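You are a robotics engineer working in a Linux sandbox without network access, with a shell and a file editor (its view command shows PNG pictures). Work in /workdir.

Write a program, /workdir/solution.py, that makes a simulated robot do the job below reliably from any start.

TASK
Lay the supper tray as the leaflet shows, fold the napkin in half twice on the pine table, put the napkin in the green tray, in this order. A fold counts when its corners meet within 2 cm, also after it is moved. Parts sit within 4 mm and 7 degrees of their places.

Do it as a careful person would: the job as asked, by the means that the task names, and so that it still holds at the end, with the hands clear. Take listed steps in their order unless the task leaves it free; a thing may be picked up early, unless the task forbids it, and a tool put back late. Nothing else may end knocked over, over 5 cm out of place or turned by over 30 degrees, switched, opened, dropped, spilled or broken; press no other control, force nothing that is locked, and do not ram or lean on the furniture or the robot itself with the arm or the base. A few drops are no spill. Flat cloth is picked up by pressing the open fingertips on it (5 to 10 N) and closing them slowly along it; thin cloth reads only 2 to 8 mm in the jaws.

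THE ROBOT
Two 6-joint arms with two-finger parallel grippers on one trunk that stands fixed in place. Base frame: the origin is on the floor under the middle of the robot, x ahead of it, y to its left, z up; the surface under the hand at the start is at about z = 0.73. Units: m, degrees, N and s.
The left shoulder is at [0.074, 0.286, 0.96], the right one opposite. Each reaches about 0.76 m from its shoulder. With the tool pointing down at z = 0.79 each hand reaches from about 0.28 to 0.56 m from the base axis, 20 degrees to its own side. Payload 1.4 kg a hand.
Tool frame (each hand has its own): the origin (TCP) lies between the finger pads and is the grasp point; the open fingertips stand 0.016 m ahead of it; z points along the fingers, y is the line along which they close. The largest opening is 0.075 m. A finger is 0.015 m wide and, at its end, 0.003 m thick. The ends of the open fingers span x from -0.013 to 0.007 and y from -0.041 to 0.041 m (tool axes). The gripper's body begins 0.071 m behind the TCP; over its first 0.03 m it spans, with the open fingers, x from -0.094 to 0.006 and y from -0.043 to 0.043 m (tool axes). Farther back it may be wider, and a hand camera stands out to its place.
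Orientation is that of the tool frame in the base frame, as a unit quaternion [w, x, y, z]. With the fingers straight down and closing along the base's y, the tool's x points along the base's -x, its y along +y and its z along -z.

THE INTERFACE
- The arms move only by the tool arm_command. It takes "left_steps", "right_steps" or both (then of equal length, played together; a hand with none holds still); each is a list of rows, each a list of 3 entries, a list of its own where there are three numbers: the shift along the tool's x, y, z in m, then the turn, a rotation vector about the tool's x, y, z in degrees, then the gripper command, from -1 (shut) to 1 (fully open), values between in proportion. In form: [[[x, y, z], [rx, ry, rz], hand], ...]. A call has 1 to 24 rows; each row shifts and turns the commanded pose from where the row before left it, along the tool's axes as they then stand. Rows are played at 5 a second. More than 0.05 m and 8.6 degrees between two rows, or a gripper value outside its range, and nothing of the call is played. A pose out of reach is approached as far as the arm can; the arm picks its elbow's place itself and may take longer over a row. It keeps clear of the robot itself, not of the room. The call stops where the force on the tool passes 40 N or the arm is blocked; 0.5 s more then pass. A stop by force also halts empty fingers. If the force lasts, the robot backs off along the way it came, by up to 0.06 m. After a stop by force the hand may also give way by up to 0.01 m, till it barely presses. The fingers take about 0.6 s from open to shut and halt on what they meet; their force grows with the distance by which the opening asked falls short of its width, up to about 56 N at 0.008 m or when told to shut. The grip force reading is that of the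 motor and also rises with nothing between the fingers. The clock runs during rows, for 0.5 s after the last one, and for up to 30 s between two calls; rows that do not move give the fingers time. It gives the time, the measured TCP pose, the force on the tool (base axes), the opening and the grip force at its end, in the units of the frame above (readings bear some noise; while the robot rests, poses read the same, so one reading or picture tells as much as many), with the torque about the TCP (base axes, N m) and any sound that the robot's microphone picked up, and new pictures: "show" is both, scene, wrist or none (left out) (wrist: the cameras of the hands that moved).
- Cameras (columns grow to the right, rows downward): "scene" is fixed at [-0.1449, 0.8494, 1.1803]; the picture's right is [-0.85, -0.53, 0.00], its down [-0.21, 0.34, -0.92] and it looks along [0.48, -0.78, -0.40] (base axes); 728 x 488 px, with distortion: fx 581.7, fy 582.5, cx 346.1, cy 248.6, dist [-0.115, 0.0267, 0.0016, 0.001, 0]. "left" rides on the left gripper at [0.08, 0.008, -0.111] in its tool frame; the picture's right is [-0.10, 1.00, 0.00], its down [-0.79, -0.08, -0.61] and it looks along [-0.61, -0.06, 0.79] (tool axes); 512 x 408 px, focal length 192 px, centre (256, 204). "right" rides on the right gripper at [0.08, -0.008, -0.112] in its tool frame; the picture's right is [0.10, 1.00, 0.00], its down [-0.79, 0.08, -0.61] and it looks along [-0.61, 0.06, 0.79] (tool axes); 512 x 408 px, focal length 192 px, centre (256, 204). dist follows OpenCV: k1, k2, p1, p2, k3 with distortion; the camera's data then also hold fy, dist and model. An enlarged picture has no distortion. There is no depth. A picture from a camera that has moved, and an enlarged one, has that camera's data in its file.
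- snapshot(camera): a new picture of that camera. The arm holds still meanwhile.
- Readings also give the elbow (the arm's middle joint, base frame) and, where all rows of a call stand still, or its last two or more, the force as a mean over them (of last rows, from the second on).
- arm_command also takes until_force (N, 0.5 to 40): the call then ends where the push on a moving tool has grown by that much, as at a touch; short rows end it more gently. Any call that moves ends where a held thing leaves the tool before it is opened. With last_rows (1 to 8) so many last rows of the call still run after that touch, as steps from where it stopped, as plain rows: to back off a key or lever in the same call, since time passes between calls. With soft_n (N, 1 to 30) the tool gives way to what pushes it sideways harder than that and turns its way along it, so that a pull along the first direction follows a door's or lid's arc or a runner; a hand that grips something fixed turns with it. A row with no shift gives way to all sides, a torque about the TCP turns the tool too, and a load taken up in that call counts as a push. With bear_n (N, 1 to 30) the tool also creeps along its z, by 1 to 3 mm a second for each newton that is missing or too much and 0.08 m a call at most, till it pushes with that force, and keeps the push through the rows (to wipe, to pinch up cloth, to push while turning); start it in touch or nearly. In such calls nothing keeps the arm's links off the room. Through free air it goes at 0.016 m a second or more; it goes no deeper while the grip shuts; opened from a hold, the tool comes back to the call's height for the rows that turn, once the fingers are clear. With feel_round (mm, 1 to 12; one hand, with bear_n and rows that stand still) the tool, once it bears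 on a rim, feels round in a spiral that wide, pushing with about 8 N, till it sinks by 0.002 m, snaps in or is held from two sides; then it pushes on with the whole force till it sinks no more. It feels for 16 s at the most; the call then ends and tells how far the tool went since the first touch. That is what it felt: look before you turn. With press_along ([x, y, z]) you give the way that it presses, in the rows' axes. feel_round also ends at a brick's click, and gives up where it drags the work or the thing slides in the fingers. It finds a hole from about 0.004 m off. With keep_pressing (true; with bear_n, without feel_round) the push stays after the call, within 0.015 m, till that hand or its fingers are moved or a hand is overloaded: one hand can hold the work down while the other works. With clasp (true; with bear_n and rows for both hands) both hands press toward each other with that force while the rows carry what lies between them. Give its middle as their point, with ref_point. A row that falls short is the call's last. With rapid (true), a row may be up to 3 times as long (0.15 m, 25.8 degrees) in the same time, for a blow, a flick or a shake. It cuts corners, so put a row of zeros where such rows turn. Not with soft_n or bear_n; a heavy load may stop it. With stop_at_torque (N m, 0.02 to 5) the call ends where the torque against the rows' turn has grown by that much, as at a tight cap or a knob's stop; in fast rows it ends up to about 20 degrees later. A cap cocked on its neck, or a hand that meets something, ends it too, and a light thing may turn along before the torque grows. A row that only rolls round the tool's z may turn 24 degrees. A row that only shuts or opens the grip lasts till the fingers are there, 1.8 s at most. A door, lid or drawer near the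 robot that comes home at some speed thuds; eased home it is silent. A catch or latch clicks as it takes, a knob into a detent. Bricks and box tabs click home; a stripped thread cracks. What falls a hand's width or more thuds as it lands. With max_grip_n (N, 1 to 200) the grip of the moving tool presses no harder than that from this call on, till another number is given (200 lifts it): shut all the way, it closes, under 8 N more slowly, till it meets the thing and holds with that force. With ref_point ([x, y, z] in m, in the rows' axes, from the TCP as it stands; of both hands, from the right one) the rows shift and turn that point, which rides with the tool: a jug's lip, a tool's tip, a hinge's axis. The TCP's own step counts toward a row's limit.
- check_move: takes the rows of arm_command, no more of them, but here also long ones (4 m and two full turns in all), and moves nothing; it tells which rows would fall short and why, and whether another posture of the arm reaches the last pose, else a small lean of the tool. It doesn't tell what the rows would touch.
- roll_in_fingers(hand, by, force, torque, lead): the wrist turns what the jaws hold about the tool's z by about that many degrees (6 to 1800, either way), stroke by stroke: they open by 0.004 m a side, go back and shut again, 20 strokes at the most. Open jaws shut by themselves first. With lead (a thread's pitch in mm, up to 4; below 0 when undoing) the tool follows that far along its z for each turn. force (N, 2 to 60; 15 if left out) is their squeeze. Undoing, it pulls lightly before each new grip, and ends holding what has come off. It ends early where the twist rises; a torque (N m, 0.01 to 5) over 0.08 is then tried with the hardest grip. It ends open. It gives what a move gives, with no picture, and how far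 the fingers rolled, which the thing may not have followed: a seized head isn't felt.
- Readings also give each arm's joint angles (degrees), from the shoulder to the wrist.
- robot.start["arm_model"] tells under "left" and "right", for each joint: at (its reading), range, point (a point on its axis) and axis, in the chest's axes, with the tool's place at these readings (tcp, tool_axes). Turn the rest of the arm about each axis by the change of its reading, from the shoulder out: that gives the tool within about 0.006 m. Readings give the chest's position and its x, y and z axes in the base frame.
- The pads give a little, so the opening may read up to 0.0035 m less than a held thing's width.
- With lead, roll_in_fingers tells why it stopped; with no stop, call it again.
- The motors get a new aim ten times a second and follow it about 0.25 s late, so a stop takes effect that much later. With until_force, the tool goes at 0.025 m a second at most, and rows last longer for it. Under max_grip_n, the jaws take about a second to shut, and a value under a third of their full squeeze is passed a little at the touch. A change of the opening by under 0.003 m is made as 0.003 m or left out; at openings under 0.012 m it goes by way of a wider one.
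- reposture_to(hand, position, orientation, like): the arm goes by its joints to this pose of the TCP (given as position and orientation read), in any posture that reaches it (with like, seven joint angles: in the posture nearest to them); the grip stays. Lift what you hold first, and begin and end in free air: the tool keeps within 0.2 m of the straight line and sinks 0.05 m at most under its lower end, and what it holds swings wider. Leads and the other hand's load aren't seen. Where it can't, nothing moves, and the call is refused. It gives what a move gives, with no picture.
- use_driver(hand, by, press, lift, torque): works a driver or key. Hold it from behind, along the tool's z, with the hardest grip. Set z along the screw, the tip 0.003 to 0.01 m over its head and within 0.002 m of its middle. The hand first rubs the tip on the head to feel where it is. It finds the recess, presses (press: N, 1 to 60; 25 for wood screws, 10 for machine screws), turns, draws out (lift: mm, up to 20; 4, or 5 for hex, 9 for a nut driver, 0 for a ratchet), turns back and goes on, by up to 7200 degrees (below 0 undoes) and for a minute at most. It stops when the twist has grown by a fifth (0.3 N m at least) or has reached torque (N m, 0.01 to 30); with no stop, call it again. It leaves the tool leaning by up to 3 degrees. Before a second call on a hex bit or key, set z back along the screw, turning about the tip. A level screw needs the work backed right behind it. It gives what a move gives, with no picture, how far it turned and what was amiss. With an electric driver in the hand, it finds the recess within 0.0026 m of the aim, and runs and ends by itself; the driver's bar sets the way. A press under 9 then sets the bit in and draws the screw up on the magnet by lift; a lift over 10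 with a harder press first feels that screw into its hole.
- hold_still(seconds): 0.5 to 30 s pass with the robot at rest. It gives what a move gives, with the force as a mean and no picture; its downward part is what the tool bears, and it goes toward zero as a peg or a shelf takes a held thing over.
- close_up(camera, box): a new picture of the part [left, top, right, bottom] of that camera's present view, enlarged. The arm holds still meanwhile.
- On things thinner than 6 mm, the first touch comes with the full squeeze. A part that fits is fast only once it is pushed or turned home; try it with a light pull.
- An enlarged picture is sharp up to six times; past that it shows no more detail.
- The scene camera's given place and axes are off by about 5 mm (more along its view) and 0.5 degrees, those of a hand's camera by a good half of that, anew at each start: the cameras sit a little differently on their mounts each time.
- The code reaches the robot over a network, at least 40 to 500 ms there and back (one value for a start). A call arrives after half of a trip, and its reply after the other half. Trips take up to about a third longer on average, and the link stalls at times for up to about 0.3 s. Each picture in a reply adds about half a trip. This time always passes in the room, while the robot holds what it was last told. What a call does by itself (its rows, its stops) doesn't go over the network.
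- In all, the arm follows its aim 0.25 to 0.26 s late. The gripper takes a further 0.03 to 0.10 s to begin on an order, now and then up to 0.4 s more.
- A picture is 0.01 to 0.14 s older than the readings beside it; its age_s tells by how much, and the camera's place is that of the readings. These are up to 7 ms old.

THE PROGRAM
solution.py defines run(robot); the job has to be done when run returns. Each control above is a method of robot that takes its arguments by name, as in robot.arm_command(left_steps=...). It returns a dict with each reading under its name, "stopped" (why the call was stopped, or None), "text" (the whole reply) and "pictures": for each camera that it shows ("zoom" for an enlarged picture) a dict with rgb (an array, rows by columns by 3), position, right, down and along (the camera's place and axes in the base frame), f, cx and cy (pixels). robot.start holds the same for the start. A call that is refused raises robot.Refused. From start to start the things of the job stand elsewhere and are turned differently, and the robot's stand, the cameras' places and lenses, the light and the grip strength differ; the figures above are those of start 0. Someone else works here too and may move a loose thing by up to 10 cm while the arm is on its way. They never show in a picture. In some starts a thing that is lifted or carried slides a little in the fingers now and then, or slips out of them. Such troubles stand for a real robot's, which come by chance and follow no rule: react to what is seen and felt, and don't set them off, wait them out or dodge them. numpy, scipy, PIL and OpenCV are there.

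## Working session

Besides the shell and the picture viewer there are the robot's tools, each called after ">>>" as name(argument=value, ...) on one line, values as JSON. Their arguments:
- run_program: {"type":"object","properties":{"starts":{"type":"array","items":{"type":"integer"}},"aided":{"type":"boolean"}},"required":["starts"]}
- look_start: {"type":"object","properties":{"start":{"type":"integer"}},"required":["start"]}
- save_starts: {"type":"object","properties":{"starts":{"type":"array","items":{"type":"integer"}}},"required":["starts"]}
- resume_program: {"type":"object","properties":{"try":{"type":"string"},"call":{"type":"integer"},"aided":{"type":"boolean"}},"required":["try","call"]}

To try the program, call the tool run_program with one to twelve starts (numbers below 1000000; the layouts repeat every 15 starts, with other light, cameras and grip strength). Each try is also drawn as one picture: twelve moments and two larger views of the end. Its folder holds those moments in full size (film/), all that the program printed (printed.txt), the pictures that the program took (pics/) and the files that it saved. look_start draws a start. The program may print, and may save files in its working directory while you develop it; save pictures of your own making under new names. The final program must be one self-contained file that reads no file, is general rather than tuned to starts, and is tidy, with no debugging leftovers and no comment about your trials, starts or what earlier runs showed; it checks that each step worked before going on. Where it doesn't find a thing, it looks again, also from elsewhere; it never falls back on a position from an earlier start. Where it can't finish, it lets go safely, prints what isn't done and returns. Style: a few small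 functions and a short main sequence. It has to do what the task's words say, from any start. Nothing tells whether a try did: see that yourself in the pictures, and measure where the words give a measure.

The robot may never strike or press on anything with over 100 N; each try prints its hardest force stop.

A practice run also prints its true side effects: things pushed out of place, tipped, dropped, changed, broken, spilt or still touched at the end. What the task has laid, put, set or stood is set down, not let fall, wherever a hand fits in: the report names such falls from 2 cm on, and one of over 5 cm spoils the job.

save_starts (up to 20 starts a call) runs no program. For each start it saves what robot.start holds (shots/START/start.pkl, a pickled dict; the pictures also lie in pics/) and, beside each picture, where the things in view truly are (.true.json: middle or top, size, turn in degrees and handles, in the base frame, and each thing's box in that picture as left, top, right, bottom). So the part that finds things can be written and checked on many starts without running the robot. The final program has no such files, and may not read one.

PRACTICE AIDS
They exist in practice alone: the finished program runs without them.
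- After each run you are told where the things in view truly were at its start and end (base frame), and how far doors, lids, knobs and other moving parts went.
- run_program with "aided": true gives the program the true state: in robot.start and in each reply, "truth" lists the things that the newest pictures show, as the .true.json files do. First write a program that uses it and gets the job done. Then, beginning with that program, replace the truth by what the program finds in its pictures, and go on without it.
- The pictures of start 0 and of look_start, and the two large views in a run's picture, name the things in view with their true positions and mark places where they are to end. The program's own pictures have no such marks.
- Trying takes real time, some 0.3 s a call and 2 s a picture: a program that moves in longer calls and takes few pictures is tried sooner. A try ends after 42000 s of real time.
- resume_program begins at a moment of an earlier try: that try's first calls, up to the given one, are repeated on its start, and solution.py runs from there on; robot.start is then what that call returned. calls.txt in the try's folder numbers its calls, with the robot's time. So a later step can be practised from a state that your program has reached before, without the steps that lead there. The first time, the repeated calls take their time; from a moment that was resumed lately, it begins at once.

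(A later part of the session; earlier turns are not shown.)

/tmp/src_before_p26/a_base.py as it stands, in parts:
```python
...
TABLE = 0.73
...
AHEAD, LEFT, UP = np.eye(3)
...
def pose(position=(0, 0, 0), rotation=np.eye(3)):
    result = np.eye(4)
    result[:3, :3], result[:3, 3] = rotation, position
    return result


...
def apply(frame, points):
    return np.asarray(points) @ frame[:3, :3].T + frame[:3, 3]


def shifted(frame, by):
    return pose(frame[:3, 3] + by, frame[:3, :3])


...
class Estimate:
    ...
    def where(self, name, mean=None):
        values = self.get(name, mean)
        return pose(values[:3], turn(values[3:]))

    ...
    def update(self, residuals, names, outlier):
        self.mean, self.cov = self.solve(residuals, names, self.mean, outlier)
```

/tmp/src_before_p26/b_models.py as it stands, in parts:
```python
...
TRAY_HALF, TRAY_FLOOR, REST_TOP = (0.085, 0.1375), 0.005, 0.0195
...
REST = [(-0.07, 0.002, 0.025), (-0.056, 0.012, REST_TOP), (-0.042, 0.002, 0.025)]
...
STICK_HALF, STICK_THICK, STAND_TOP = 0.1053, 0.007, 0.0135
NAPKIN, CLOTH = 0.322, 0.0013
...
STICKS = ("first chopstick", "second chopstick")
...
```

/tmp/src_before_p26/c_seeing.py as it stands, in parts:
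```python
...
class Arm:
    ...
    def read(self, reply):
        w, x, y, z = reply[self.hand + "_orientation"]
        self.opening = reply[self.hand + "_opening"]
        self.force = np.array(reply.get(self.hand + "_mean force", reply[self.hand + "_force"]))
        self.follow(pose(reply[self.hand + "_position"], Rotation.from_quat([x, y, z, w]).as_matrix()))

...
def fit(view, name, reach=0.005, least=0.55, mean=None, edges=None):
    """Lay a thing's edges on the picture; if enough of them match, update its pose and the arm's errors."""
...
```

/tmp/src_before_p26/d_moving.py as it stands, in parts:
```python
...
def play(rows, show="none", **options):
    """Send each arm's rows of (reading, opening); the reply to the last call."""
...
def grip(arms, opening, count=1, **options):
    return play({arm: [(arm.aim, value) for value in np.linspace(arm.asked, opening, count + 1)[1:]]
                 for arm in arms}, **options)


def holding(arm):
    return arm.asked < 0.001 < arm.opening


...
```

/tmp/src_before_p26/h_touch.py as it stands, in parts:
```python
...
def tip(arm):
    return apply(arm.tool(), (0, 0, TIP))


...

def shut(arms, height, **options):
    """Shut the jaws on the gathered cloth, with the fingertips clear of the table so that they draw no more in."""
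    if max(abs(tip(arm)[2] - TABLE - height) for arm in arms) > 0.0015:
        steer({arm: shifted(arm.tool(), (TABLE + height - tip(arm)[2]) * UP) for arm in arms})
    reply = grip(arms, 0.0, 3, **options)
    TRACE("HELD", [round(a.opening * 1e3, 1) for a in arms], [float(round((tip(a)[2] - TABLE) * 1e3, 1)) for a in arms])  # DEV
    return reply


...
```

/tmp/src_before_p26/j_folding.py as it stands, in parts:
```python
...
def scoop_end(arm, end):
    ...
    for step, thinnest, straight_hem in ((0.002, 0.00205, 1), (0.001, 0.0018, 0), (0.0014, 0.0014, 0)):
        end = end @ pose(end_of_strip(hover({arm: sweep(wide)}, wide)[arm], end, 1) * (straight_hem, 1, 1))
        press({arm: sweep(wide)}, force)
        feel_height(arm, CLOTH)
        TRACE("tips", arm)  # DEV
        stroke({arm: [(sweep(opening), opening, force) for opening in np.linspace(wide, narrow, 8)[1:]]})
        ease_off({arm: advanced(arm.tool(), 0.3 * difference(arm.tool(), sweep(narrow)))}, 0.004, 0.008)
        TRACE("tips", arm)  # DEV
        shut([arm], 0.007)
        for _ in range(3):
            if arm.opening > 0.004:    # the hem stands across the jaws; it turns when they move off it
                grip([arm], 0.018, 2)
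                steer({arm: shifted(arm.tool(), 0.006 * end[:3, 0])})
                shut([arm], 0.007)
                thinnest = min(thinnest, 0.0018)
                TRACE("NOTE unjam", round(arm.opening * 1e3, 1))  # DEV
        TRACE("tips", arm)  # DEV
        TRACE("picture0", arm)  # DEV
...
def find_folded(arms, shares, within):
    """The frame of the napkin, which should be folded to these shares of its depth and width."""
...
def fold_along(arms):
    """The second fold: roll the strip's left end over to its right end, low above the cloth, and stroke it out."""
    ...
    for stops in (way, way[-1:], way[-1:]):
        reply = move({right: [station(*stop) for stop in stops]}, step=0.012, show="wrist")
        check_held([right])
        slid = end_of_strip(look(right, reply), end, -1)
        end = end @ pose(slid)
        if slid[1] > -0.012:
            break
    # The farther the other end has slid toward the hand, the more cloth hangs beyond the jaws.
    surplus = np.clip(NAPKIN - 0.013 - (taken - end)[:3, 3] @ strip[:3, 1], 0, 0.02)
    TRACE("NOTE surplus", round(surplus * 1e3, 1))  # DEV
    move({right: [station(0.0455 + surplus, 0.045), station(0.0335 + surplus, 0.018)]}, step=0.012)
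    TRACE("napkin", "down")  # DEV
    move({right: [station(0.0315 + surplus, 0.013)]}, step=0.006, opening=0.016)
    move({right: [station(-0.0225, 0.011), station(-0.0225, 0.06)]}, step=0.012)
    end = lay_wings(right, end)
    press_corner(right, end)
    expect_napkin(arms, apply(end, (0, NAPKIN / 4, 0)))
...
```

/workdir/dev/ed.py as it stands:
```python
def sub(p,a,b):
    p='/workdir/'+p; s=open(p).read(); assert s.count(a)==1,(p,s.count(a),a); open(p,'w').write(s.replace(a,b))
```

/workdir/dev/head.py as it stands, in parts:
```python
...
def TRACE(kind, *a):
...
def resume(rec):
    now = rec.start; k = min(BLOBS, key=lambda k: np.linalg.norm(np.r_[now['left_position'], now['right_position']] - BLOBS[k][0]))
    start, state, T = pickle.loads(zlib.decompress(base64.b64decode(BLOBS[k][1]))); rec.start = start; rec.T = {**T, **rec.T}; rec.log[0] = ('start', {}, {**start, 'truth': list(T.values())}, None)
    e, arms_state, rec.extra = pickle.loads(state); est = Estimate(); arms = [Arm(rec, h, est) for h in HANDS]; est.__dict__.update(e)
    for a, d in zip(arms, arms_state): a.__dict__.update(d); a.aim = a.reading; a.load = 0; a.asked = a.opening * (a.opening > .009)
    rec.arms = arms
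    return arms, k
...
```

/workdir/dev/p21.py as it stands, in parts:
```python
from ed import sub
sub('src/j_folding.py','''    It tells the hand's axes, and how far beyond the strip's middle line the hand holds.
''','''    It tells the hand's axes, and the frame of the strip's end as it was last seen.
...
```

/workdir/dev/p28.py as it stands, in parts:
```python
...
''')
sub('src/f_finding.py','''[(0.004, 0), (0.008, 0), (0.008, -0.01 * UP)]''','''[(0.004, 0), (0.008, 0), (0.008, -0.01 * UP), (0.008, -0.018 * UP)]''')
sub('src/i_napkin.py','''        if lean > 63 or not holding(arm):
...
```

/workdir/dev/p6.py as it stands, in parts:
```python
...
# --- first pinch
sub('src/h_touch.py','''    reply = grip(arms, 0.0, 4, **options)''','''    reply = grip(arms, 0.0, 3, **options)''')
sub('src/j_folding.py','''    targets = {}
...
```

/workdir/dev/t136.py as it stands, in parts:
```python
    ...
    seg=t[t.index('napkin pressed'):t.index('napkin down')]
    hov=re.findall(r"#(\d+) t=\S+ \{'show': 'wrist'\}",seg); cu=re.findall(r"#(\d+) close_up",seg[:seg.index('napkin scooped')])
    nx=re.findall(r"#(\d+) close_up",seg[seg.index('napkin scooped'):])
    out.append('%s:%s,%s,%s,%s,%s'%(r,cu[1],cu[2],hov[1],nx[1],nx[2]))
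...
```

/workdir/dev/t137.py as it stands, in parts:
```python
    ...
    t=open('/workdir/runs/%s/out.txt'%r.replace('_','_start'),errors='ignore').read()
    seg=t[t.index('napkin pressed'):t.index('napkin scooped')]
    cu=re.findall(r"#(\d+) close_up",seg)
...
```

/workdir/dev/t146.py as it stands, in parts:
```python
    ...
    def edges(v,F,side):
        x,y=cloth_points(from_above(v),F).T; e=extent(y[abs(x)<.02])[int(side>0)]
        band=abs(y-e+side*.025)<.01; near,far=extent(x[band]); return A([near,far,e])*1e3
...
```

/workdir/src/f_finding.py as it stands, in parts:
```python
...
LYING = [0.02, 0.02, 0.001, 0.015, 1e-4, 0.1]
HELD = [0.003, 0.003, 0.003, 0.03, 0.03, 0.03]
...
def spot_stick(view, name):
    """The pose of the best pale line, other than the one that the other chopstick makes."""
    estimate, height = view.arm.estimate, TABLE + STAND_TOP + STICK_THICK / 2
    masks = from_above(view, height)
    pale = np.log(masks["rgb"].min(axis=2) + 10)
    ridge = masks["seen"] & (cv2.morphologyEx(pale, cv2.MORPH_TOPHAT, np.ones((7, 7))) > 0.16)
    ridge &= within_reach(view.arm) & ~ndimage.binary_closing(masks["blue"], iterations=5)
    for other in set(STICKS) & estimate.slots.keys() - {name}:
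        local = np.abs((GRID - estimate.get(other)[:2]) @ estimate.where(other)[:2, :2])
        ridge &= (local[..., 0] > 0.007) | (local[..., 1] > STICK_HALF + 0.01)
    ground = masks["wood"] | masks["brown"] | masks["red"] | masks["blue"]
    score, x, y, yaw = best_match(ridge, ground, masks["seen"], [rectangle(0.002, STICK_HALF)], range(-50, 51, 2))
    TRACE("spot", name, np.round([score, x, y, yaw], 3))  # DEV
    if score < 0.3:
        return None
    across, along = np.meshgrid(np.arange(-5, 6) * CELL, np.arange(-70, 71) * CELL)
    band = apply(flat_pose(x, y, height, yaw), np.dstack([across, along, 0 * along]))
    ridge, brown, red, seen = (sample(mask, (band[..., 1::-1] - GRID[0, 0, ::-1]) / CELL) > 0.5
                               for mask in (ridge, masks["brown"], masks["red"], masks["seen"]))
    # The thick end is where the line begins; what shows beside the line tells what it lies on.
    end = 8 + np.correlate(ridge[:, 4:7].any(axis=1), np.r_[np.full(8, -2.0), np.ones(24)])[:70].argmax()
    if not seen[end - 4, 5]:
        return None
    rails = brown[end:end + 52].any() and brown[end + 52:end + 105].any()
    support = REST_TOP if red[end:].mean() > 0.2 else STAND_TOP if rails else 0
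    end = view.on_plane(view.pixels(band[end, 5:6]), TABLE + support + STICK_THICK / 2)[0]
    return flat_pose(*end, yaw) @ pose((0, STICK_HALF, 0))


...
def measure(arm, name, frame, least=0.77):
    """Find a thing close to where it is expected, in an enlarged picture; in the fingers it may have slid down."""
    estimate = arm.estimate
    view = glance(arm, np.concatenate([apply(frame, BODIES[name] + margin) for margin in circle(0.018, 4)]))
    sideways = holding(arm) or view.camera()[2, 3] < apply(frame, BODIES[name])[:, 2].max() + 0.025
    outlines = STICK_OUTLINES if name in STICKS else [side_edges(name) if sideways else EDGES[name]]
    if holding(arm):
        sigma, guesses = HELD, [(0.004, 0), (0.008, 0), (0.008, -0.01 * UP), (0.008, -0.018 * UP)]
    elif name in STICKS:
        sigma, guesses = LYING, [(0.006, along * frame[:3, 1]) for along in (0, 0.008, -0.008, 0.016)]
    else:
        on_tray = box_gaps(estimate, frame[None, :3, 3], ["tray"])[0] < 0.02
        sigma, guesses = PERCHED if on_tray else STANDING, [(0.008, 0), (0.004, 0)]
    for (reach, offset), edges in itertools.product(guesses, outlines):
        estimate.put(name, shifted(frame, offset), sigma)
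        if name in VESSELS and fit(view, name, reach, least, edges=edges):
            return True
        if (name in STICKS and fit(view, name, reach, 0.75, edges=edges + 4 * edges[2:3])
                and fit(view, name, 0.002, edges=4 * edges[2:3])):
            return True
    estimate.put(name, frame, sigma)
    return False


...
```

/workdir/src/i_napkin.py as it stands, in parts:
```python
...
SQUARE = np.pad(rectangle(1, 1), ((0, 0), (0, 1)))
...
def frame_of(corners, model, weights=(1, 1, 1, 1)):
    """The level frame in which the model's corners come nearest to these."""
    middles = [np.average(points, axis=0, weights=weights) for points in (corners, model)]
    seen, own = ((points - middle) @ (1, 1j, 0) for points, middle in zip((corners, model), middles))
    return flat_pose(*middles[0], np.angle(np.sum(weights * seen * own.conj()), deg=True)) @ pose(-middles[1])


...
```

View /workdir/dev/m1.jpg

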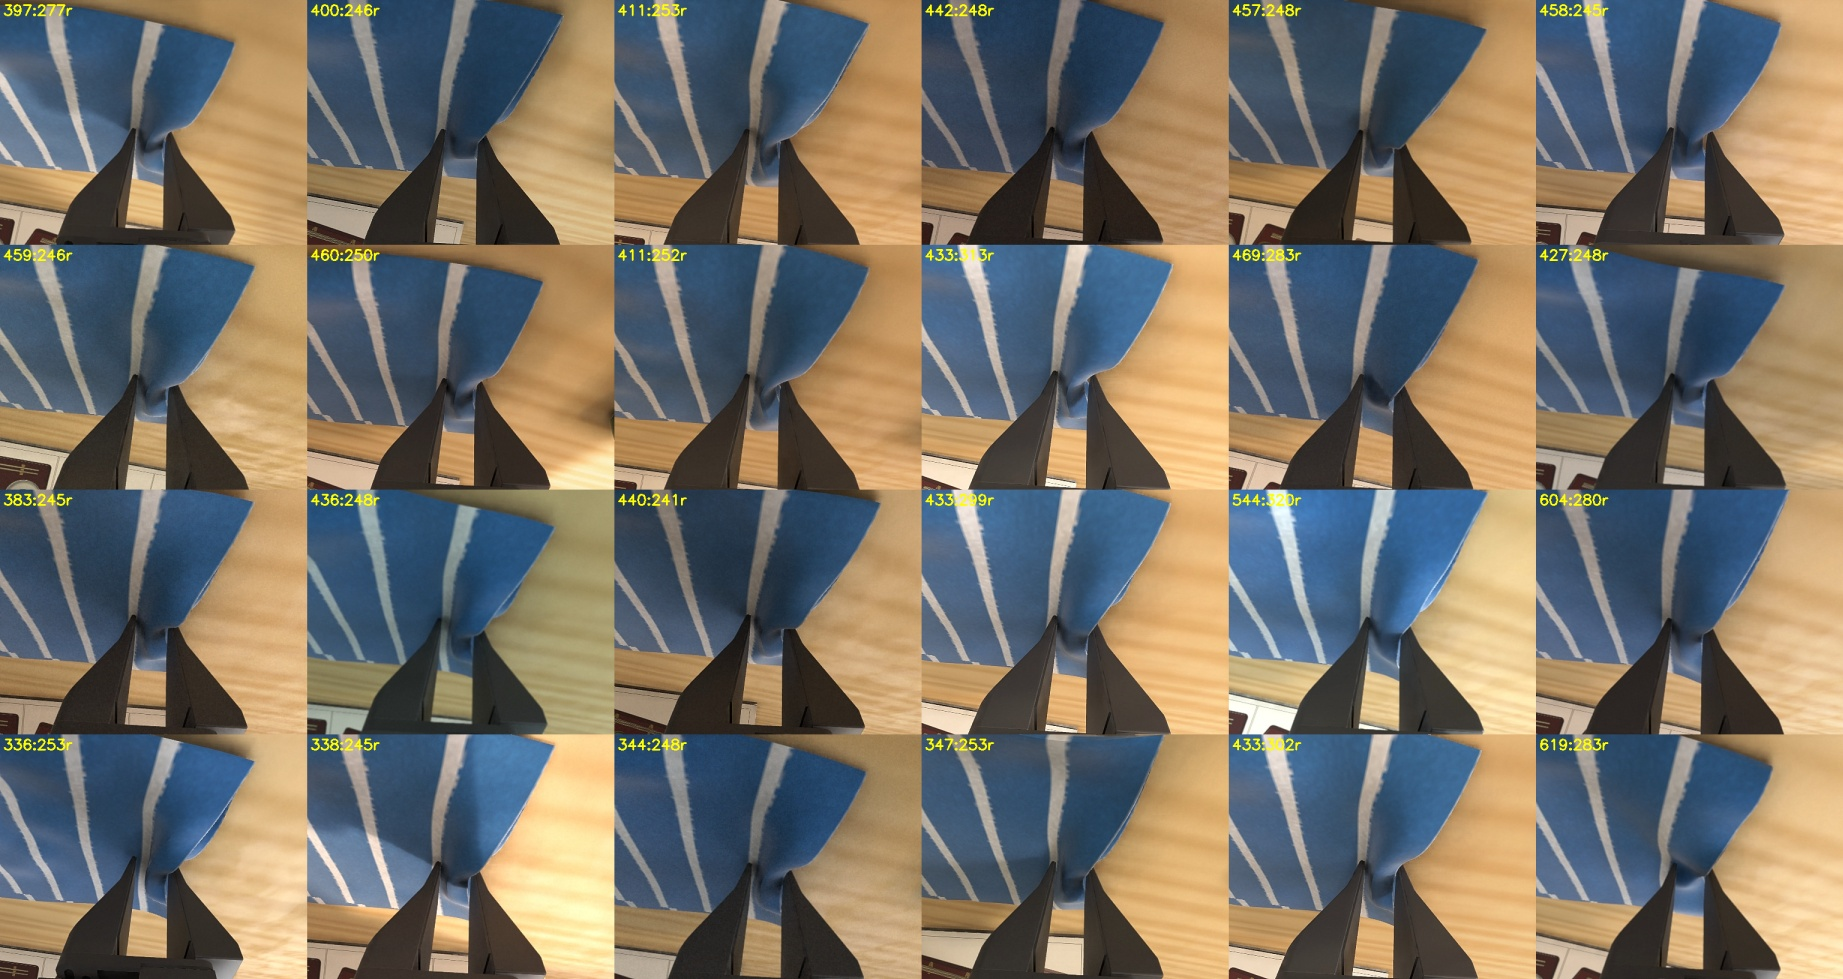

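```bash
cd /workdir/dev; cat x.sh; echo ---; cat e45.py; echo ---; cat v45.py; echo ---; cat build.py; echo ---; sed -n 1,34p head.py | cut -c1-260; cat ../src/d_moving.py
```

```text
#!/bin/bash
# x.sh exp.py 'V-dict' states...
echo "V = $2" > /workdir/dev/v.py; e=$1; shift; shift; python3 /workdir/dev/build.py $e+v.py "$@"
---
def main(r):
    arms, k = resume(r); left, right = arms; right.asked = 0.0
    corners = np.c_[A(V[k][0]) / 1e3, [TABLE] * 4]
    strip = frame_of(corners, SQUARE * (0.48, 1, 0) * NAPKIN / 2)
    G = globals()
    def scoop(arm, end):
        axes = reaching(arm, [apply(end, (0, -0.02, height)) for height in (0, HOVER)], [end[:3, :3] @ pointing(0, tilt) for tilt in range(20, 36, 2)], 0.052)
        end = end @ pose((*(A(V[k][1]) / 1e3), 0)); TRACE('tips', arm)
        print('   NOTE layer_left', layer_left(arm, end)); TRACE('napkin', 'scooped')
        return axes, end
    old = G['find_folded'], G['crease']
    G.update(find_folded=lambda *a: strip, crease=lambda *a: None, scoop_end=scoop)
    fold_along(arms)
    G.update(find_folded=old[0], crease=old[1])
    edge = find_folded(arms, (0.48, 0.51), 0.05) @ pose(NAPKIN / 4 * LEFT)
    TRACE('napkin', 'FOLD2')
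    crease(right, edge, [(x, -0.02) for x in (0.04, -0.04, 0)], 0, 0.014)
    TRACE('napkin', 'creased')
---
"""V for e45 from RUN_START:CALL"""
import sys,re
V={}
for a in sys.argv[1:]:
    run,call=a.split(':'); t=open('/workdir/runs/%s/out.txt'%run.replace('_','_start')).read(); t=t[:t.index('\n#%s '%call)]
    i=t.rindex('napkin FOLD1'); c=eval(re.findall(r'corners (\[\[.*?\]\])',t[:i])[-1]); e=[(int(x),int(y)) for x,y in re.findall(r'NOTE end (-?\d+) (-?\d+)\n',t[i:])]
    V[int(run[4:])]=(c,(e[0][0],sum(y for x,y in e)))
print(V)
---
"""build.py final | build.py a.py+b.py+.. [RUN:CALL ...] -> solution.py ; RUN:CALL embeds the state after that call (resume(r) restores it)"""
import sys,glob,pickle,zlib,base64,numpy as np
src=''.join(open(f).read() for f in sorted(glob.glob('/workdir/src/*.py')))
a=sys.argv[1:]
if a==['final']: out=''.join(l for l in src.splitlines(True) if not l.rstrip().endswith('# DEV')).rstrip()+'\n'
else:
    out=src+open('/workdir/dev/head.py').read(); B={}
    for x in a[1:]:
        run,call=x.split(':'); log=pickle.load(open('/workdir/runs/%s/log.pkl'%run.replace('_','_start'),'rb')); call=int(call)
        s={k:v for k,v in log[0][2].items() if k not in('truth','text')}
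        s['pictures']={c:{**p,'rgb':np.zeros_like(p['rgb'])} for c,p in s['pictures'].items()}
        T={}
        for e in log[:call+1]:
            for t in e[2].get('truth') or []: T[t['name']]=t
        r=[e[2] for e in log[:call+1] if 'left_position' in e[2]][-1]
        B[int(run.split('_')[1])]=(list(r['left_position'])+list(r['right_position']),base64.b64encode(zlib.compress(pickle.dumps((s,log[call+1][3],T)))).decode())
    out+='\nBLOBS=%r\n'%B
    if a: out+=''.join(open('/workdir/dev/'+f).read() for f in a[0].split('+'))
compile(out,'solution.py','exec'); open('/workdir/solution.py','w').write(out); print(len(out.splitlines()),'lines')
---


# ================================================================ dev harness
import sys, pickle, time, traceback, base64, zlib
np.set_printoptions(linewidth=200, suppress=True, precision=4)
A = np.array
class Rec:
    def __init__(s, robot):
        s.r = robot; s.start = robot.start; s.Refused = robot.Refused; s.log = [('start', {}, robot.start, None)]; s.last = dict(robot.start); s.arms = []; s.T = {}; s.note(robot.start); s.extra = {}; s.t0 = time.time()
    def note(s, r):
        st = [t for t in r.get('truth') or [] if t['name'] == 'long chopstick']
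        if st: s.T['sticks'] = st
        for t in r.get('truth') or []: s.T[t['name']] = t
    def state(s):
        if not s.arms: return None
        e = s.arms[0].estimate
        return pickle.dumps((e.__dict__, [{k: v for k, v in a.__dict__.items() if k not in ('robot', 'estimate', 'chain')} for a in s.arms], s.extra))
    def __getattr__(s, n):
        def f(**k):
            st = s.state()
            if time.time() - s.t0 > 2700: raise RuntimeError('wall time')
            try: r = getattr(s.r, n)(**k)
            except s.Refused: print('REFUSED', n, k); s.log.append((n, k, {'pictures': {}}, st)); raise
            s.last.update(r); s.note(r)
            q = dict(r); q['pictures'] = {c: {**p, 'rgb': cv2.imencode('.jpg', p['rgb'], [cv2.IMWRITE_JPEG_QUALITY, 94, cv2.IMWRITE_JPEG_SAMPLING_FACTOR, cv2.IMWRITE_JPEG_SAMPLING_FACTOR_444])[1].ravel()} for c, p in (r.get('pictures') or {}).items()}
            s.log.append((n, k, q, st))
            o = {a: b for a, b in k.items() if not a.endswith('_steps') and b != 'none'}
            if 't' in r and n != 'snapshot':
                print('#%d t=%.1f' % (len(s.log) - 1, r['t']), o or '', r.get('stopped') or '', *['%s%d %s F%s o=%.1f g=%.0f' % (h[0], len(k[h + '_steps']), np.round(r[h + '_position'], 3), r[h + '_force'], r[h + '_opening'] * 1e3, r[h + '_grip_force']) for h 
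            elif n == 'check_move': 'fall short' in r['text'] and print('#%d' % (len(s.log) - 1), r['text'][:110])
            else: print('#%d' % (len(s.log) - 1), n, o)
            return r
        return f
REC = [None]
# ---------------------------------------------------------------- moving

PLAY = np.radians(0.45)    # how far a joint at rest may lag behind its command


def row(begin, end, opening):
    step = np.linalg.inv(begin) @ end
    return [step[:3, 3].tolist(), np.degrees(turn_of(step[:3, :3])).tolist(),
            float(np.clip(2 * opening / WIDE - 1, -1, 1))]


def allowed(arm, path, opening):
    """Whether the arm can pass through these poses, with a little to spare toward the robot's body."""
    if min(map(arm.room, path)) < 1:
        return False
    readings = [arm.aim] + [arm.reading_for(shifted(target, (-0.005, 0, 0))) for target in path]
    steps = [row(a, b, opening) for a, b in zip(readings, readings[1:])]
    return "fall short" not in arm.robot.check_move(**{arm.hand + "_steps": steps})["text"]


def play(rows, show="none", **options):
    """Send each arm's rows of (reading, opening); the reply to the last call."""
    count = max(map(len, rows.values()))
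    for first in range(0, count, 24):
        steps, before = {}, {arm: (arm.aim, arm.asked) for arm in rows}
        for arm, own in rows.items():
            for reading, arm.asked in own[first:first + 24]:
                reading = arm.drawn_in(reading)
                steps.setdefault(arm.hand + "_steps", []).append(row(arm.aim, reading, arm.asked))
                arm.aim = reading
        try:
            reply = arm.robot.arm_command(**steps, show=show if first + 24 >= count else "none", **options)
        except arm.robot.Refused as refusal:
            for arm in rows:
                arm.aim, arm.asked = before[arm]
            raise Failed(f"a move was refused: {refusal}") from None
        reply["stopped"] = reply["stopped"] or next((key for key in reply if "out of reach" in key), None)
        for arm in rows:
            arm.read(reply)
            jacobian = arm.chain.forward(arm.joints)[1]
            lag = np.clip(np.linalg.pinv(jacobian) @ difference(arm.reading, arm.aim), -PLAY, PLAY)
            if reply["stopped"]:
                arm.aim, arm.load = arm.reading, 0.0
            elif not arm.load:
                arm.aim = advanced(arm.reading, jacobian @ lag)
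        if reply["stopped"]:
            break
    return reply


def move(paths, step=0.03, opening=None, **options):
    """Lead each arm through its poses, the arms in step with each other; the opening is for the last leg."""
    rows, stations = {arm: [(arm.aim, None)] for arm in paths}, list(zip(*paths.values()))
    for targets in stations:
        for arm, target in zip(paths, targets):
            arm.check_reach(target)
        legs = {arm: (rows[arm][-1][0], difference(rows[arm][-1][0], arm.reading_for(target)))
                for arm, target in zip(paths, targets)}
        count = 1 + int(max(max(np.linalg.norm(way[:3]) / step, np.linalg.norm(way[3:]) / 0.14)
                            for _, way in legs.values()))
        for arm, (begin, way) in legs.items():
            jaws = opening if opening is not None and targets is stations[-1] else arm.asked
            rows[arm] += [(advanced(begin, way * (i + 1) / count), jaws) for i in range(count)]
    settling = 3 if "show" in options else 0    # a picture is older than its readings
    reply = play({arm: own[1:] + settling * own[-1:] for arm, own in rows.items()}, **options)
    if reply["stopped"] and "until_force" not in options:
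        raise Failed(f"a move was stopped: {reply['stopped']}")
    return reply


def grip(arms, opening, count=1, **options):
    return play({arm: [(arm.aim, value) for value in np.linspace(arm.asked, opening, count + 1)[1:]]
                 for arm in arms}, **options)


def holding(arm):
    return arm.asked < 0.001 < arm.opening


def steer(targets):
    """A short move, reckoned from where the hands have got to, which makes up for the joints' friction."""
    errors = {arm: difference(arm.tool(), target) for arm, target in targets.items()}
    count = 1 + int(max(np.linalg.norm(error * [1, 1, 1, 0.1, 0.1, 0.1]) for error in errors.values()) / 0.007)
    reply = play({arm: [(advanced(arm.aim, error * (i + 1) / count), arm.asked) for i in range(count)]
                  for arm, error in errors.items()})
    TRACE("steer", *[np.round(difference(t, a.tool())[:3] * 1e3, 1) for a, t in targets.items()])  # DEV
    if reply["stopped"]:
        raise Failed(f"a move was stopped: {reply['stopped']}")


def glance(arm, around=None):
    """A new picture from this hand: all of its view, or enlarged to just hold the points."""
    if around is None:
        return View(arm, arm.robot.snapshot(camera=arm.hand)["pictures"][arm.hand])
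    lens = arm.robot.start["pictures"][arm.hand]
    size = np.array(lens["rgb"].shape[1::-1])
    local = apply(np.linalg.inv(arm.tool() @ arm.camera_in_tool()), around)
    pixels = lens["f"] * local[:, :2] / np.maximum(local[:, 2:], 1e-3) + [lens["cx"], lens["cy"]]
    low = np.clip(pixels.min(axis=0), 0, size - 64)
    box = np.r_[low, np.clip(pixels.max(axis=0), low + 64, size)]
    return View(arm, arm.robot.close_up(camera=arm.hand, box=[int(v) for v in box])["pictures"]["zoom"])
```

```bash
cd /workdir/dev && cp -r ../src /tmp/src_before_p29 && cat > p29.py <<'E'
from ed import sub
sub('src/f_finding.py','''    if holding(arm):
        sigma, guesses = HELD, [(0.004, 0), (0.008, 0), (0.008, -0.01 * UP), (0.008, -0.018 * UP)]
    elif name in STICKS:
        sigma, guesses = LYING, [(0.006, along * frame[:3, 1]) for along in (0, 0.008, -0.008, 0.016)]
''','''    if name in STICKS:
        sigma, reach = (HELD, 0.004) if holding(arm) else (LYING, 0.006)
        guesses = [(reach, 0)] + [(0.006, along * frame[:3, 1]) for along in (0.008, -0.008, 0.016, -0.016)]
    elif holding(arm):
        sigma, guesses = HELD, [(0.004, 0), (0.008, 0), (0.008, -0.01 * UP), (0.008, -0.018 * UP)]
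''')
sub('src/f_finding.py','fit(view, name, 0.002, edges=4 * edges[2:3])','fit(view, name, 0.002, 0.8, edges=4 * edges[2:3])')
sub('src/f_finding.py','''    support = REST_TOP if red[end:].mean() > 0.2 else STAND_TOP if rails else 0
''','''    on_rests = abs(apply(np.linalg.inv(estimate.where("tray")), (x, y, 0))[0] - REST[1][0]) < 0.017
    support = (REST_TOP if on_rests else TRAY_FLOOR) if red[end:].mean() > 0.2 else STAND_TOP if rails else 0
''')
sub('src/h_touch.py','''def shut(arms, height, **options):''','''def shut(arms, height, shift=0.0, **options):''')
sub('src/h_touch.py','''    reply = grip(arms, 0.0, 3, **options)
''','''    reply = play({arm: [(shifted(arm.aim, share * shift), (1 - share) * arm.asked) for share in shares]
                  for arm in arms}, **options)
''')
sub('src/h_touch.py','''    if max(abs(tip(arm)[2] - TABLE - height)''','''    shares = (0.25, 0.5, 0.75, 1, 1) if np.any(shift) else (1 / 3, 2 / 3, 1)
    if max(abs(tip(arm)[2] - TABLE - height)''')
sub('src/j_folding.py','''        shut([arm], 0.007)
        for _ in range(3):''','''        shut([arm], 0.007, -0.011 * end[:3, 1])
        for _ in range(3):''')
sub('src/j_folding.py','''                shut([arm], 0.007)
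''','''                shut([arm], 0.007, -0.005 * end[:3, 1])
''')
sub('src/j_folding.py','NAPKIN - 0.013 - (taken','NAPKIN - 0.003 - (taken')
E
python3 p29.py; cat > e47.py <<'E'
def main(r):
    arms, k = resume(r); left, right = arms
    corners = np.c_[A(V[k]) / 1e3, [TABLE] * 4]
    strip = frame_of(corners, SQUARE * (0.48, 1, 0) * NAPKIN / 2)
    G = globals(); old = G['find_folded'], G['crease']
    G.update(find_folded=lambda *a: strip, crease=lambda *a: None)
    fold_along(arms)
    G.update(find_folded=old[0], crease=old[1])
    edge = find_folded(arms, (0.48, 0.51), 0.05) @ pose(NAPKIN / 4 * LEFT)
    TRACE('napkin', 'FOLD2')
E
cat > v47.py <<'E'
"""sets up e47 for RUN_START ...: resume just before the first scoop"""
import sys,re,subprocess
V={};S=[]
for run in sys.argv[1:]:
    t=open('/workdir/runs/%s/out.txt'%run.replace('_','_start')).read(); t=t[:t.index('napkin pressed')]
    i=t.rindex('napkin FOLD1'); V[int(run[4:])]=eval(re.findall(r'corners (\[\[.*?\]\])',t[:i])[-1])
    S.append('%s:%s'%(run,re.findall(r'\n#(\d+) t=',t)[-1]))
print(S); subprocess.run(['/workdir/dev/x.sh','e47.py',repr(V),*S])
E
python3 v47.py 115_427 115_634 115_529 115_604 106_409 105_442; grep -n "^ *30[01]\b" ../runs/115_start427/calls.txt | cut -c1-150 | head; head -3 ../runs/115_start427/calls.txt | cut -c1-200; wc -l ../runs/115_start427/calls.txt; grep -c "^#" ../runs/115_start427/out.txt; grep "^#" ../runs/115_start427/out.txt | tail -1 | cut -c1-80; grep -n "t=35[0-9]\|35[0-9]\.[0-9] s" ../runs/115_start427/calls.txt | cut -c1-150; grep "t=35[0-9]" ../runs/115_start427/out.txt | cut -c1-80
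```

```text
2071 lines
['115_427:301', '115_634:318', '115_529:276', '115_604:273', '106_409:312', '105_442:270']
300:300 353.8 s arm_command
301:301 355.5 s arm_command
1 4.5 s arm_command
2 9.8 s arm_command
3 15.6 s arm_command
402 ../runs/115_start427/calls.txt
359
#402 close_up {'camera': 'scene', 'box': [115, 264, 297, 386]}
297:297 350.2 s arm_command
298:298 351.0 s arm_command
299:299 351.9 s arm_command
300:300 353.8 s arm_command
301:301 355.5 s arm_command
302:302 357.4 s arm_command
303:303 358.7 s arm_command
#297 t=350.2   r5 [ 0.488 -0.054  0.777] F[4.4, 0.9, -1.7] o=39.5 g=0
#298 t=351.0   r1 [ 0.491 -0.032  0.787] F[-4.2, -2.3, -0.4] o=39.5 g=0
#299 t=351.9 {'max_grip_n': 200}  r1 [ 0.487 -0.033  0.768] F[-3.2, -2.2, 0.3] o
#300 t=353.8   r6 [ 0.489 -0.031  0.75 ] F[-1.5, -1.5, 8.4] o=39.5 g=0
#301 t=355.5   r5 [ 0.489 -0.034  0.778] F[1.6, 0.7, -0.7] o=39.5 g=0
#302 t=357.4 {'show': 'wrist'}  r6 [ 0.558 -0.01   0.793] F[-0.6, -1.0, 0.3] o=5
#303 t=358.7 {'max_grip_n': 200}  r2 [ 0.549 -0.01   0.762] F[2.5, 1.5, -0.9] o=
```

>>> resume_program(try="115_start427", call=301, aided=true)

```text
start 427: the program ran to its end; ended at 408 s after 37 calls; force stops 0; side effects: none; picture: runs/116_start427/film.png
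truly, at the start (base frame, m): rice bowl middle [0.62, -0.2, 0.757], turned -170.0 degrees; relish dish middle [0.544, -0.357, 0.743], turned 109.0 degrees; tea cup middle [0.695, -0.385, 0.759], turned 22.0 degrees; long chopstick middle [0.29, 0.008, 0.747], turned 87.0 degrees; long chopstick middle [0.328, 0.005, 0.747], turned 87.0 degrees; napkin middle [0.507, 0.036, 0.731], its own corners [[0.673, -0.132, 0.731], [0.672, 0.191, 0.731], [0.351, 0.195, 0.735], [0.35, -0.124, 0.731]], 100% lying open; pine table top [0.648, -0.01, 0.73], turned 90.0 degrees; basket top [0.482, 0.301, 0.735], turned -89.0 degrees; chopstick stand middle [0.309, 0.006, 0.736], turned -93.0 degrees; supper tray middle [0.383, -0.285, 0.742], turned -90.0 degrees; green tray middle [0.482, 0.301, 0.745], turned -89.0 degrees
truly, at the end (base frame, m): rice bowl middle [0.406, -0.206, 0.762], turned -167.0 degrees; relish dish middle [0.413, -0.301, 0.748], turned 112.0 degrees; tea cup middle [0.415, -0.379, 0.764], turned 5.0 degrees; long chopstick middle [0.322, -0.286, 0.753], turned 89.0 degrees; long chopstick middle [0.334, -0.285, 0.753], turned 90.0 degrees; napkin middle [0.584, -0.226, 0.733], its own corners [[0.676, -0.299, 0.731], [0.664, -0.298, 0.732], [0.655, -0.289, 0.734], [0.669, -0.29, 0.731]], 28% lying open; pine table top [0.648, -0.01, 0.73], turned 90.0 degrees; basket top [0.482, 0.301, 0.735], turned -89.0 degrees; chopstick stand middle [0.309, 0.006, 0.736], turned -93.0 degrees; supper tray middle [0.383, -0.285, 0.742], turned -90.0 degrees; green tray middle [0.482, 0.301, 0.745], turned -89.0 degrees
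```

>>> resume_program(try="115_start634", call=318, aided=true)

```text
start 634: the program ran to its end; ended at 692 s after 50 calls; force stops 0; side effects: none; picture: runs/117_start634/film.png
truly, at the start (base frame, m): rice bowl middle [0.593, -0.245, 0.757], turned -170.0 degrees; relish dish middle [0.555, -0.375, 0.743], turned 107.0 degrees; tea cup middle [0.656, -0.368, 0.759], turned 129.0 degrees; long chopstick middle [0.318, -0.061, 0.747], turned 112.0 degrees; long chopstick middle [0.354, -0.047, 0.747], turned 112.0 degrees; napkin middle [0.572, -0.002, 0.731], its own corners [[0.726, -0.18, 0.731], [0.748, 0.142, 0.731], [0.426, 0.169, 0.735], [0.405, -0.153, 0.731]], 100% lying open; pine table top [0.648, -0.06, 0.73], turned 90.0 degrees; basket top [0.424, 0.273, 0.735], turned -80.0 degrees; chopstick stand middle [0.336, -0.054, 0.736], turned -68.0 degrees; supper tray middle [0.383, -0.335, 0.742], turned -90.0 degrees; green tray middle [0.424, 0.273, 0.745], turned -80.0 degrees
truly, at the end (base frame, m): rice bowl middle [0.404, -0.257, 0.762], turned -168.0 degrees; relish dish middle [0.411, -0.354, 0.748], turned 108.0 degrees; tea cup middle [0.411, -0.429, 0.764], turned 100.0 degrees; long chopstick middle [0.32, -0.335, 0.753], turned 90.0 degrees; long chopstick middle [0.331, -0.335, 0.753], turned 90.0 degrees; napkin middle [0.582, -0.232, 0.736], its own corners [[0.683, -0.279, 0.732], [0.675, -0.288, 0.735], [0.663, -0.288, 0.736], [0.676, -0.279, 0.731]], 26% lying open; pine table top [0.648, -0.06, 0.73], turned 90.0 degrees; basket top [0.424, 0.278, 0.735], turned -79.0 degrees; chopstick stand middle [0.336, -0.054, 0.736], turned -68.0 degrees; supper tray middle [0.383, -0.335, 0.742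], turned -90.0 degrees; green tray middle [0.424, 0.278, 0.745], turned -79.0 degrees
```

>>> resume_program(try="115_start604", call=273, aided=true)

```text
start 604: the program ran to its end; ended at 469 s after 39 calls; force stops 0; side effects: none; picture: runs/118_start604/film.png
truly, at the start (base frame, m): rice bowl middle [0.593, -0.245, 0.757], turned -170.0 degrees; relish dish middle [0.555, -0.375, 0.743], turned 107.0 degrees; tea cup middle [0.656, -0.368, 0.759], turned 129.0 degrees; long chopstick middle [0.318, -0.061, 0.747], turned 112.0 degrees; long chopstick middle [0.354, -0.047, 0.747], turned 112.0 degrees; napkin middle [0.572, -0.002, 0.731], its own corners [[0.726, -0.18, 0.731], [0.748, 0.142, 0.731], [0.426, 0.169, 0.735], [0.405, -0.153, 0.731]], 100% lying open; pine table top [0.648, -0.06, 0.73], turned 90.0 degrees; basket top [0.424, 0.273, 0.735], turned -80.0 degrees; chopstick stand middle [0.336, -0.054, 0.736], turned -68.0 degrees; supper tray middle [0.383, -0.335, 0.742], turned -90.0 degrees; green tray middle [0.424, 0.273, 0.745], turned -80.0 degrees
truly, at the end (base frame, m): rice bowl middle [0.405, -0.256, 0.762], turned -168.0 degrees; relish dish middle [0.412, -0.353, 0.748], turned 108.0 degrees; tea cup middle [0.412, -0.429, 0.764], turned 115.0 degrees; long chopstick middle [0.323, -0.334, 0.753], turned 90.0 degrees; long chopstick middle [0.331, -0.335, 0.753], turned 90.0 degrees; napkin middle [0.57, -0.225, 0.735], its own corners [[0.661, -0.289, 0.732], [0.65, -0.292, 0.733], [0.648, -0.284, 0.737], [0.653, -0.289, 0.731]], 26% lying open; pine table top [0.648, -0.06, 0.73], turned 90.0 degrees; basket top [0.425, 0.272, 0.735], turned -80.0 degrees; chopstick stand middle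 [0.336, -0.054, 0.736], turned -68.0 degrees; green tray middle [0.425, 0.272, 0.745], turned -80.0 degrees; supper tray middle [0.383, -0.335, 0.742], turned -90.0 degrees
```

```bash
cd /workdir; for d in $(ls -d runs/11[6-9]_* ); do echo $d; grep "HELD\|napkin \(pressed\|scooped\|FOLD2\)\|surplus\|Error\|Failed" $d/out.txt | cut -c1-150; done
```

```text
runs/116_start427
  napkin pressed [[0.678, -0.309, 0.731], [0.629, 0.011, 0.732], [0.624, 0.016, 0.732], [0.672, -0.302, 0.731]] 0.742 0.53
   HELD [1.8] [10.4]
  napkin scooped [[0.677, -0.3, 0.732], [0.609, 0.012, 0.732], [0.607, 0.014, 0.731], [0.672, -0.294, 0.731]] 0.752 0.49
   HELD [2.1] [9.6]
  napkin scooped [[0.677, -0.295, 0.732], [0.597, 0.004, 0.759], [0.59, 0.01, 0.748], [0.671, -0.29, 0.731]] 0.765 0.49
   NOTE surplus 9.9
  napkin FOLD2 [[0.676, -0.299, 0.731], [0.664, -0.298, 0.732], [0.655, -0.289, 0.734], [0.669, -0.29, 0.731]] 0.75 0.28
runs/117_start634
  napkin pressed [[0.67, -0.299, 0.731], [0.613, 0.019, 0.739], [0.609, 0.02, 0.738], [0.664, -0.291, 0.731]] 0.744 0.53
   HELD [2.2] [11.6]
  napkin scooped [[0.672, -0.274, 0.732], [0.579, 0.022, 0.752], [0.574, 0.007, 0.743], [0.665, -0.274, 0.731]] 0.756 0.48
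   NOTE surplus 11.0
  napkin FOLD2 [[0.683, -0.279, 0.732], [0.675, -0.288, 0.735], [0.663, -0.288, 0.736], [0.676, -0.279, 0.731]] 0.76 0.26
runs/118_start604
  napkin pressed [[0.661, -0.307, 0.732], [0.613, 0.011, 0.737], [0.608, 0.013, 0.731], [0.657, -0.3, 0.731]] 0.744 0.53
   HELD [1.7] [13.8]
  napkin scooped [[0.66, -0.298, 0.732], [0.594, 0.018, 0.732], [0.593, 0.015, 0.731], [0.656, -0.293, 0.731]] 0.756 0.5
   HELD [2.6] [7.3]
  napkin scooped [[0.659, -0.289, 0.732], [0.583, 0.014, 0.75], [0.584, 0.017, 0.732], [0.653, -0.288, 0.731]] 0.753 0.48
   NOTE surplus 8.9
  napkin FOLD2 [[0.661, -0.289, 0.732], [0.65, -0.292, 0.733], [0.648, -0.284, 0.737], [0.653, -0.289, 0.731]] 0.765 0.26
```

```bash
cd /workdir && for r in 116_start427 117_start634 118_start604; do echo == $r; awk '/napkin pressed/,/napkin down/' runs/$r/out.txt | grep -v "reaching\|close_up\|snapshot\|fit r" | cut -c1-140 | head -44; done
```

```text
== 116_start427
  napkin pressed [[0.678, -0.309, 0.731], [0.629, 0.011, 0.732], [0.624, 0.016, 0.732], [0.672, -0.302, 0.731]] 0.742 0.53
#2 t=358.3 {'show': 'wrist'}  r6 [ 0.559 -0.009  0.805] F[1.0, 0.5, 0.5] o=51.8 g=0
   NOTE end -6 2
#3 t=359.6 {'max_grip_n': 200}  r2 [ 0.549 -0.01   0.765] F[1.0, 1.7, -0.3] o=51.8 g=0
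   NOTE above [-2. -3. -5.]
#4 t=361.5   r6 [ 0.551 -0.006  0.751] F[-3.3, -2.7, 6.1] o=51.4 g=0
   drift press [-0.   1.   3.7][ 0.1 -0.1  0. ]
#6 t=363.8   r7 [ 0.552 -0.01   0.751] F[0.8, 2.8, 4.5] o=21.3 g=1
   drift ease [0.1 3.3 0.2][ 0.7 -0.1  0.1]
#7 t=365.5   r4 [ 0.55  -0.009  0.756] F[4.3, 2.8, 0.1] o=21.0 g=0
#9 t=367.4   r5 [ 0.552 -0.021  0.759] F[1.6, 1.0, 0.3] o=1.8 g=42
   HELD [1.8] [10.4]
  napkin scooped [[0.677, -0.3, 0.732], [0.609, 0.012, 0.732], [0.607, 0.014, 0.731], [0.672, -0.294, 0.731]] 0.752 0.49
#12 t=369.3   r2 [ 0.552 -0.021  0.759] F[2.2, 1.7, -0.4] o=22.0 g=0
#13 t=371.0   r5 [ 0.551 -0.021  0.806] F[-1.5, 0.2, -1.0] o=22.0 g=0
#14 t=372.9 {'show': 'wrist'}  r5 [ 0.55  -0.007  0.807] F[-0.2, -0.5, 0.1] o=51.8 g=0
   NOTE end -6 -4
#15 t=374.2 {'max_grip_n': 200}  r2 [ 0.549 -0.01   0.776] F[-1.0, -0.5, 0.5] o=51.8 g=0
   NOTE above [-2.  0.  3.]
#16 t=376.1   r6 [ 0.547 -0.008  0.75 ] F[0.7, 0.7, 8.4] o=51.8 g=0
   drift press [-4.1  2.4  0.5][-0.1  0.9  0.2]
#18 t=378.4   r7 [ 0.549 -0.016  0.751] F[-0.7, 1.6, 6.2] o=21.3 g=0
   drift ease [-1.1  2.6  0. ][0.3 0.  0.1]
#19 t=379.9   r4 [ 0.547 -0.018  0.756] F[4.1, 2.7, -1.0] o=21.3 g=0
#21 t=381.8   r5 [ 0.55  -0.026  0.758] F[-1.5, -0.1, -0.9] o=2.1 g=51
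   HELD [2.1] [9.6]
  napkin scooped [[0.677, -0.295, 0.732], [0.597, 0.004, 0.759], [0.59, 0.01, 0.748], [0.671, -0.29, 0.731]] 0.765 0.49
#25 t=388.1 {'show': 'wrist'}  r24 [ 0.58  -0.231  0.79 ] F[0.3, 0.4, -0.1] o=2.1 g=51
   NOTE end 1 11
   NOTE surplus 9.9
#26 t=389.9   r5 [ 0.586 -0.254  0.767] F[-0.6, 1.1, 0.8] o=2.1 g=51
  napkin down [[0.677, -0.298, 0.731], [0.634, -0.222, 0.772], [0.631, -0.217, 0.758], [0.671, -0.29, 0.731]] 0.781 0.27
== 117_start634
  napkin pressed [[0.67, -0.299, 0.731], [0.613, 0.019, 0.739], [0.609, 0.02, 0.738], [0.664, -0.291, 0.731]] 0.744 0.53
#2 t=583.0 {'show': 'wrist'}  r7 [0.531 0.007 0.805] F[-1.4, -0.3, -0.2] o=52.0 g=0
   NOTE end 3 5
#3 t=584.7 {'max_grip_n': 200}  r2 [0.54  0.016 0.785] F[-3.1, -1.4, 0.7] o=52.0 g=0
   NOTE above [4. 0. 8.]
#4 t=586.0 {'max_grip_n': 200}  r1 [0.538 0.016 0.78 ] F[4.3, 2.1, 0.4] o=52.0 g=0
   NOTE above [ 2. -0.  3.]
#5 t=588.5   r6 [0.538 0.018 0.759] F[-2.6, -2.8, 6.1] o=52.0 g=0
   drift press [1.9 2.2 4.4][ 0.4 -0.4 -0. ]
#7 t=591.7   r7 [0.538 0.012 0.76 ] F[0.0, 1.6, 3.2] o=20.4 g=1
   drift ease [0.1 3.2 0.2][ 0.7 -0.1  0.1]
#8 t=593.6   r4 [0.538 0.01  0.764] F[-0.2, -0.1, 0.5] o=20.4 g=0
#10 t=596.4   r5 [0.541 0.001 0.768] F[0.5, 0.4, 0.0] o=2.2 g=51
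   HELD [2.2] [11.6]
  napkin scooped [[0.672, -0.274, 0.732], [0.579, 0.022, 0.752], [0.574, 0.007, 0.743], [0.665, -0.274, 0.731]] 0.756 0.48
#14 t=604.6   r24 [ 0.578 -0.221  0.805] F[0.1, -0.4, -0.2] o=2.2 g=51
#15 t=606.0 {'show': 'wrist'}  r2 [ 0.578 -0.221  0.805] F[0.5, 0.3, -0.8] o=2.2 g=51
   NOTE end 5 19
   NOTE surplus 11.0
#16 t=608.2   r4 [ 0.591 -0.236  0.783] F[-0.1, 0.3, -0.1] o=2.2 g=51
  napkin down [[0.673, -0.275, 0.732], [0.628, -0.202, 0.777], [0.621, -0.214, 0.765], [0.665, -0.274, 0.731]] 0.778 0.26
== 118_start604
  napkin pressed [[0.661, -0.307, 0.732], [0.613, 0.011, 0.737], [0.608, 0.013, 0.731], [0.657, -0.3, 0.731]] 0.744 0.53
#2 t=411.1 {'show': 'wrist'}  r7 [0.529 0.003 0.806] F[-2.0, -1.1, -0.6] o=51.8 g=0
   NOTE end 4 5
#3 t=412.6 {'max_grip_n': 200}  r2 [0.54  0.012 0.787] F[-1.7, -0.7, -0.6] o=51.8 g=0
   NOTE above [ 5.  1. 10.]
#4 t=413.6 {'max_grip_n': 200}  r1 [0.538 0.011 0.781] F[1.5, 1.0, -0.2] o=51.8 g=0
   NOTE above [4. 1. 4.]
#5 t=415.8   r6 [0.536 0.012 0.759] F[-3.4, -3.5, 6.7] o=51.8 g=0
   drift press [1.1 2.1 3.7][ 0.2 -0.5  0.2]
#7 t=418.5   r7 [0.536 0.008 0.758] F[-1.4, 1.1, 4.8] o=20.5 g=1
   drift ease [-0.1  3.5  0. ][ 0.7 -0.1  0.1]
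#8 t=420.1   r4 [0.535 0.005 0.764] F[1.6, 1.5, -0.5] o=20.1 g=0
#10 t=422.3   r5 [ 0.538 -0.002  0.77 ] F[0.8, 0.7, 1.0] o=1.7 g=51
   HELD [1.7] [13.8]
  napkin scooped [[0.66, -0.298, 0.732], [0.594, 0.018, 0.732], [0.593, 0.015, 0.731], [0.656, -0.293, 0.731]] 0.756 0.5
#13 t=424.6   r2 [ 0.536 -0.003  0.767] F[-0.1, 0.5, 0.1] o=21.8 g=0
#14 t=426.4   r5 [ 0.536 -0.006  0.812] F[-2.0, -0.1, -0.8] o=21.8 g=0
#15 t=428.2 {'show': 'wrist'}  r5 [0.536 0.01  0.819] F[-0.3, 0.8, 0.4] o=51.8 g=0
   NOTE end -3 -1
#16 t=429.8 {'max_grip_n': 200}  r2 [0.536 0.011 0.786] F[1.8, 1.4, 0.2] o=51.8 g=0
   NOTE above [2. 2. 6.]
#17 t=431.8   r6 [0.533 0.011 0.759] F[-0.3, 1.1, 7.9] o=51.8 g=0
   drift press [-1.2  2.4  0.8][0.1 0.3 0.2]
#19 t=434.4   r7 [0.534 0.004 0.759] F[1.7, 2.6, 6.2] o=22.4 g=1
   drift ease [-0.6  2.8 -0. ][ 0.3 -0.   0.2]
#20 t=436.0   r4 [0.533 0.003 0.764] F[-0.3, -0.1, -0.6] o=22.1 g=0
#22 t=438.2   r5 [ 0.535 -0.006  0.764] F[2.0, 1.6, 0.9] o=2.6 g=8
   HELD [2.6] [7.3]
  napkin scooped [[0.659, -0.289, 0.732], [0.583, 0.014, 0.75], [0.584, 0.017, 0.732], [0.653, -0.288, 0.731]] 0.753 0.48
#26 t=445.3   r24 [ 0.563 -0.228  0.8  ] F[1.0, 0.7, 0.3] o=2.6 g=7
#27 t=446.5 {'show': 'wrist'}  r2 [ 0.564 -0.229  0.8  ] F[0.1, 0.0, 0.3] o=2.6 g=7
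   NOTE end 4 16
   NOTE surplus 8.9
#28 t=448.3   r4 [ 0.574 -0.25   0.777] F[-1.3, 0.1, 0.6] o=2.6 g=7
  napkin down [[0.661, -0.289, 0.732], [0.626, -0.233, 0.779], [0.619, -0.221, 0.781], [0.654, -0.288, 0.731]] 0.781 0.26
```

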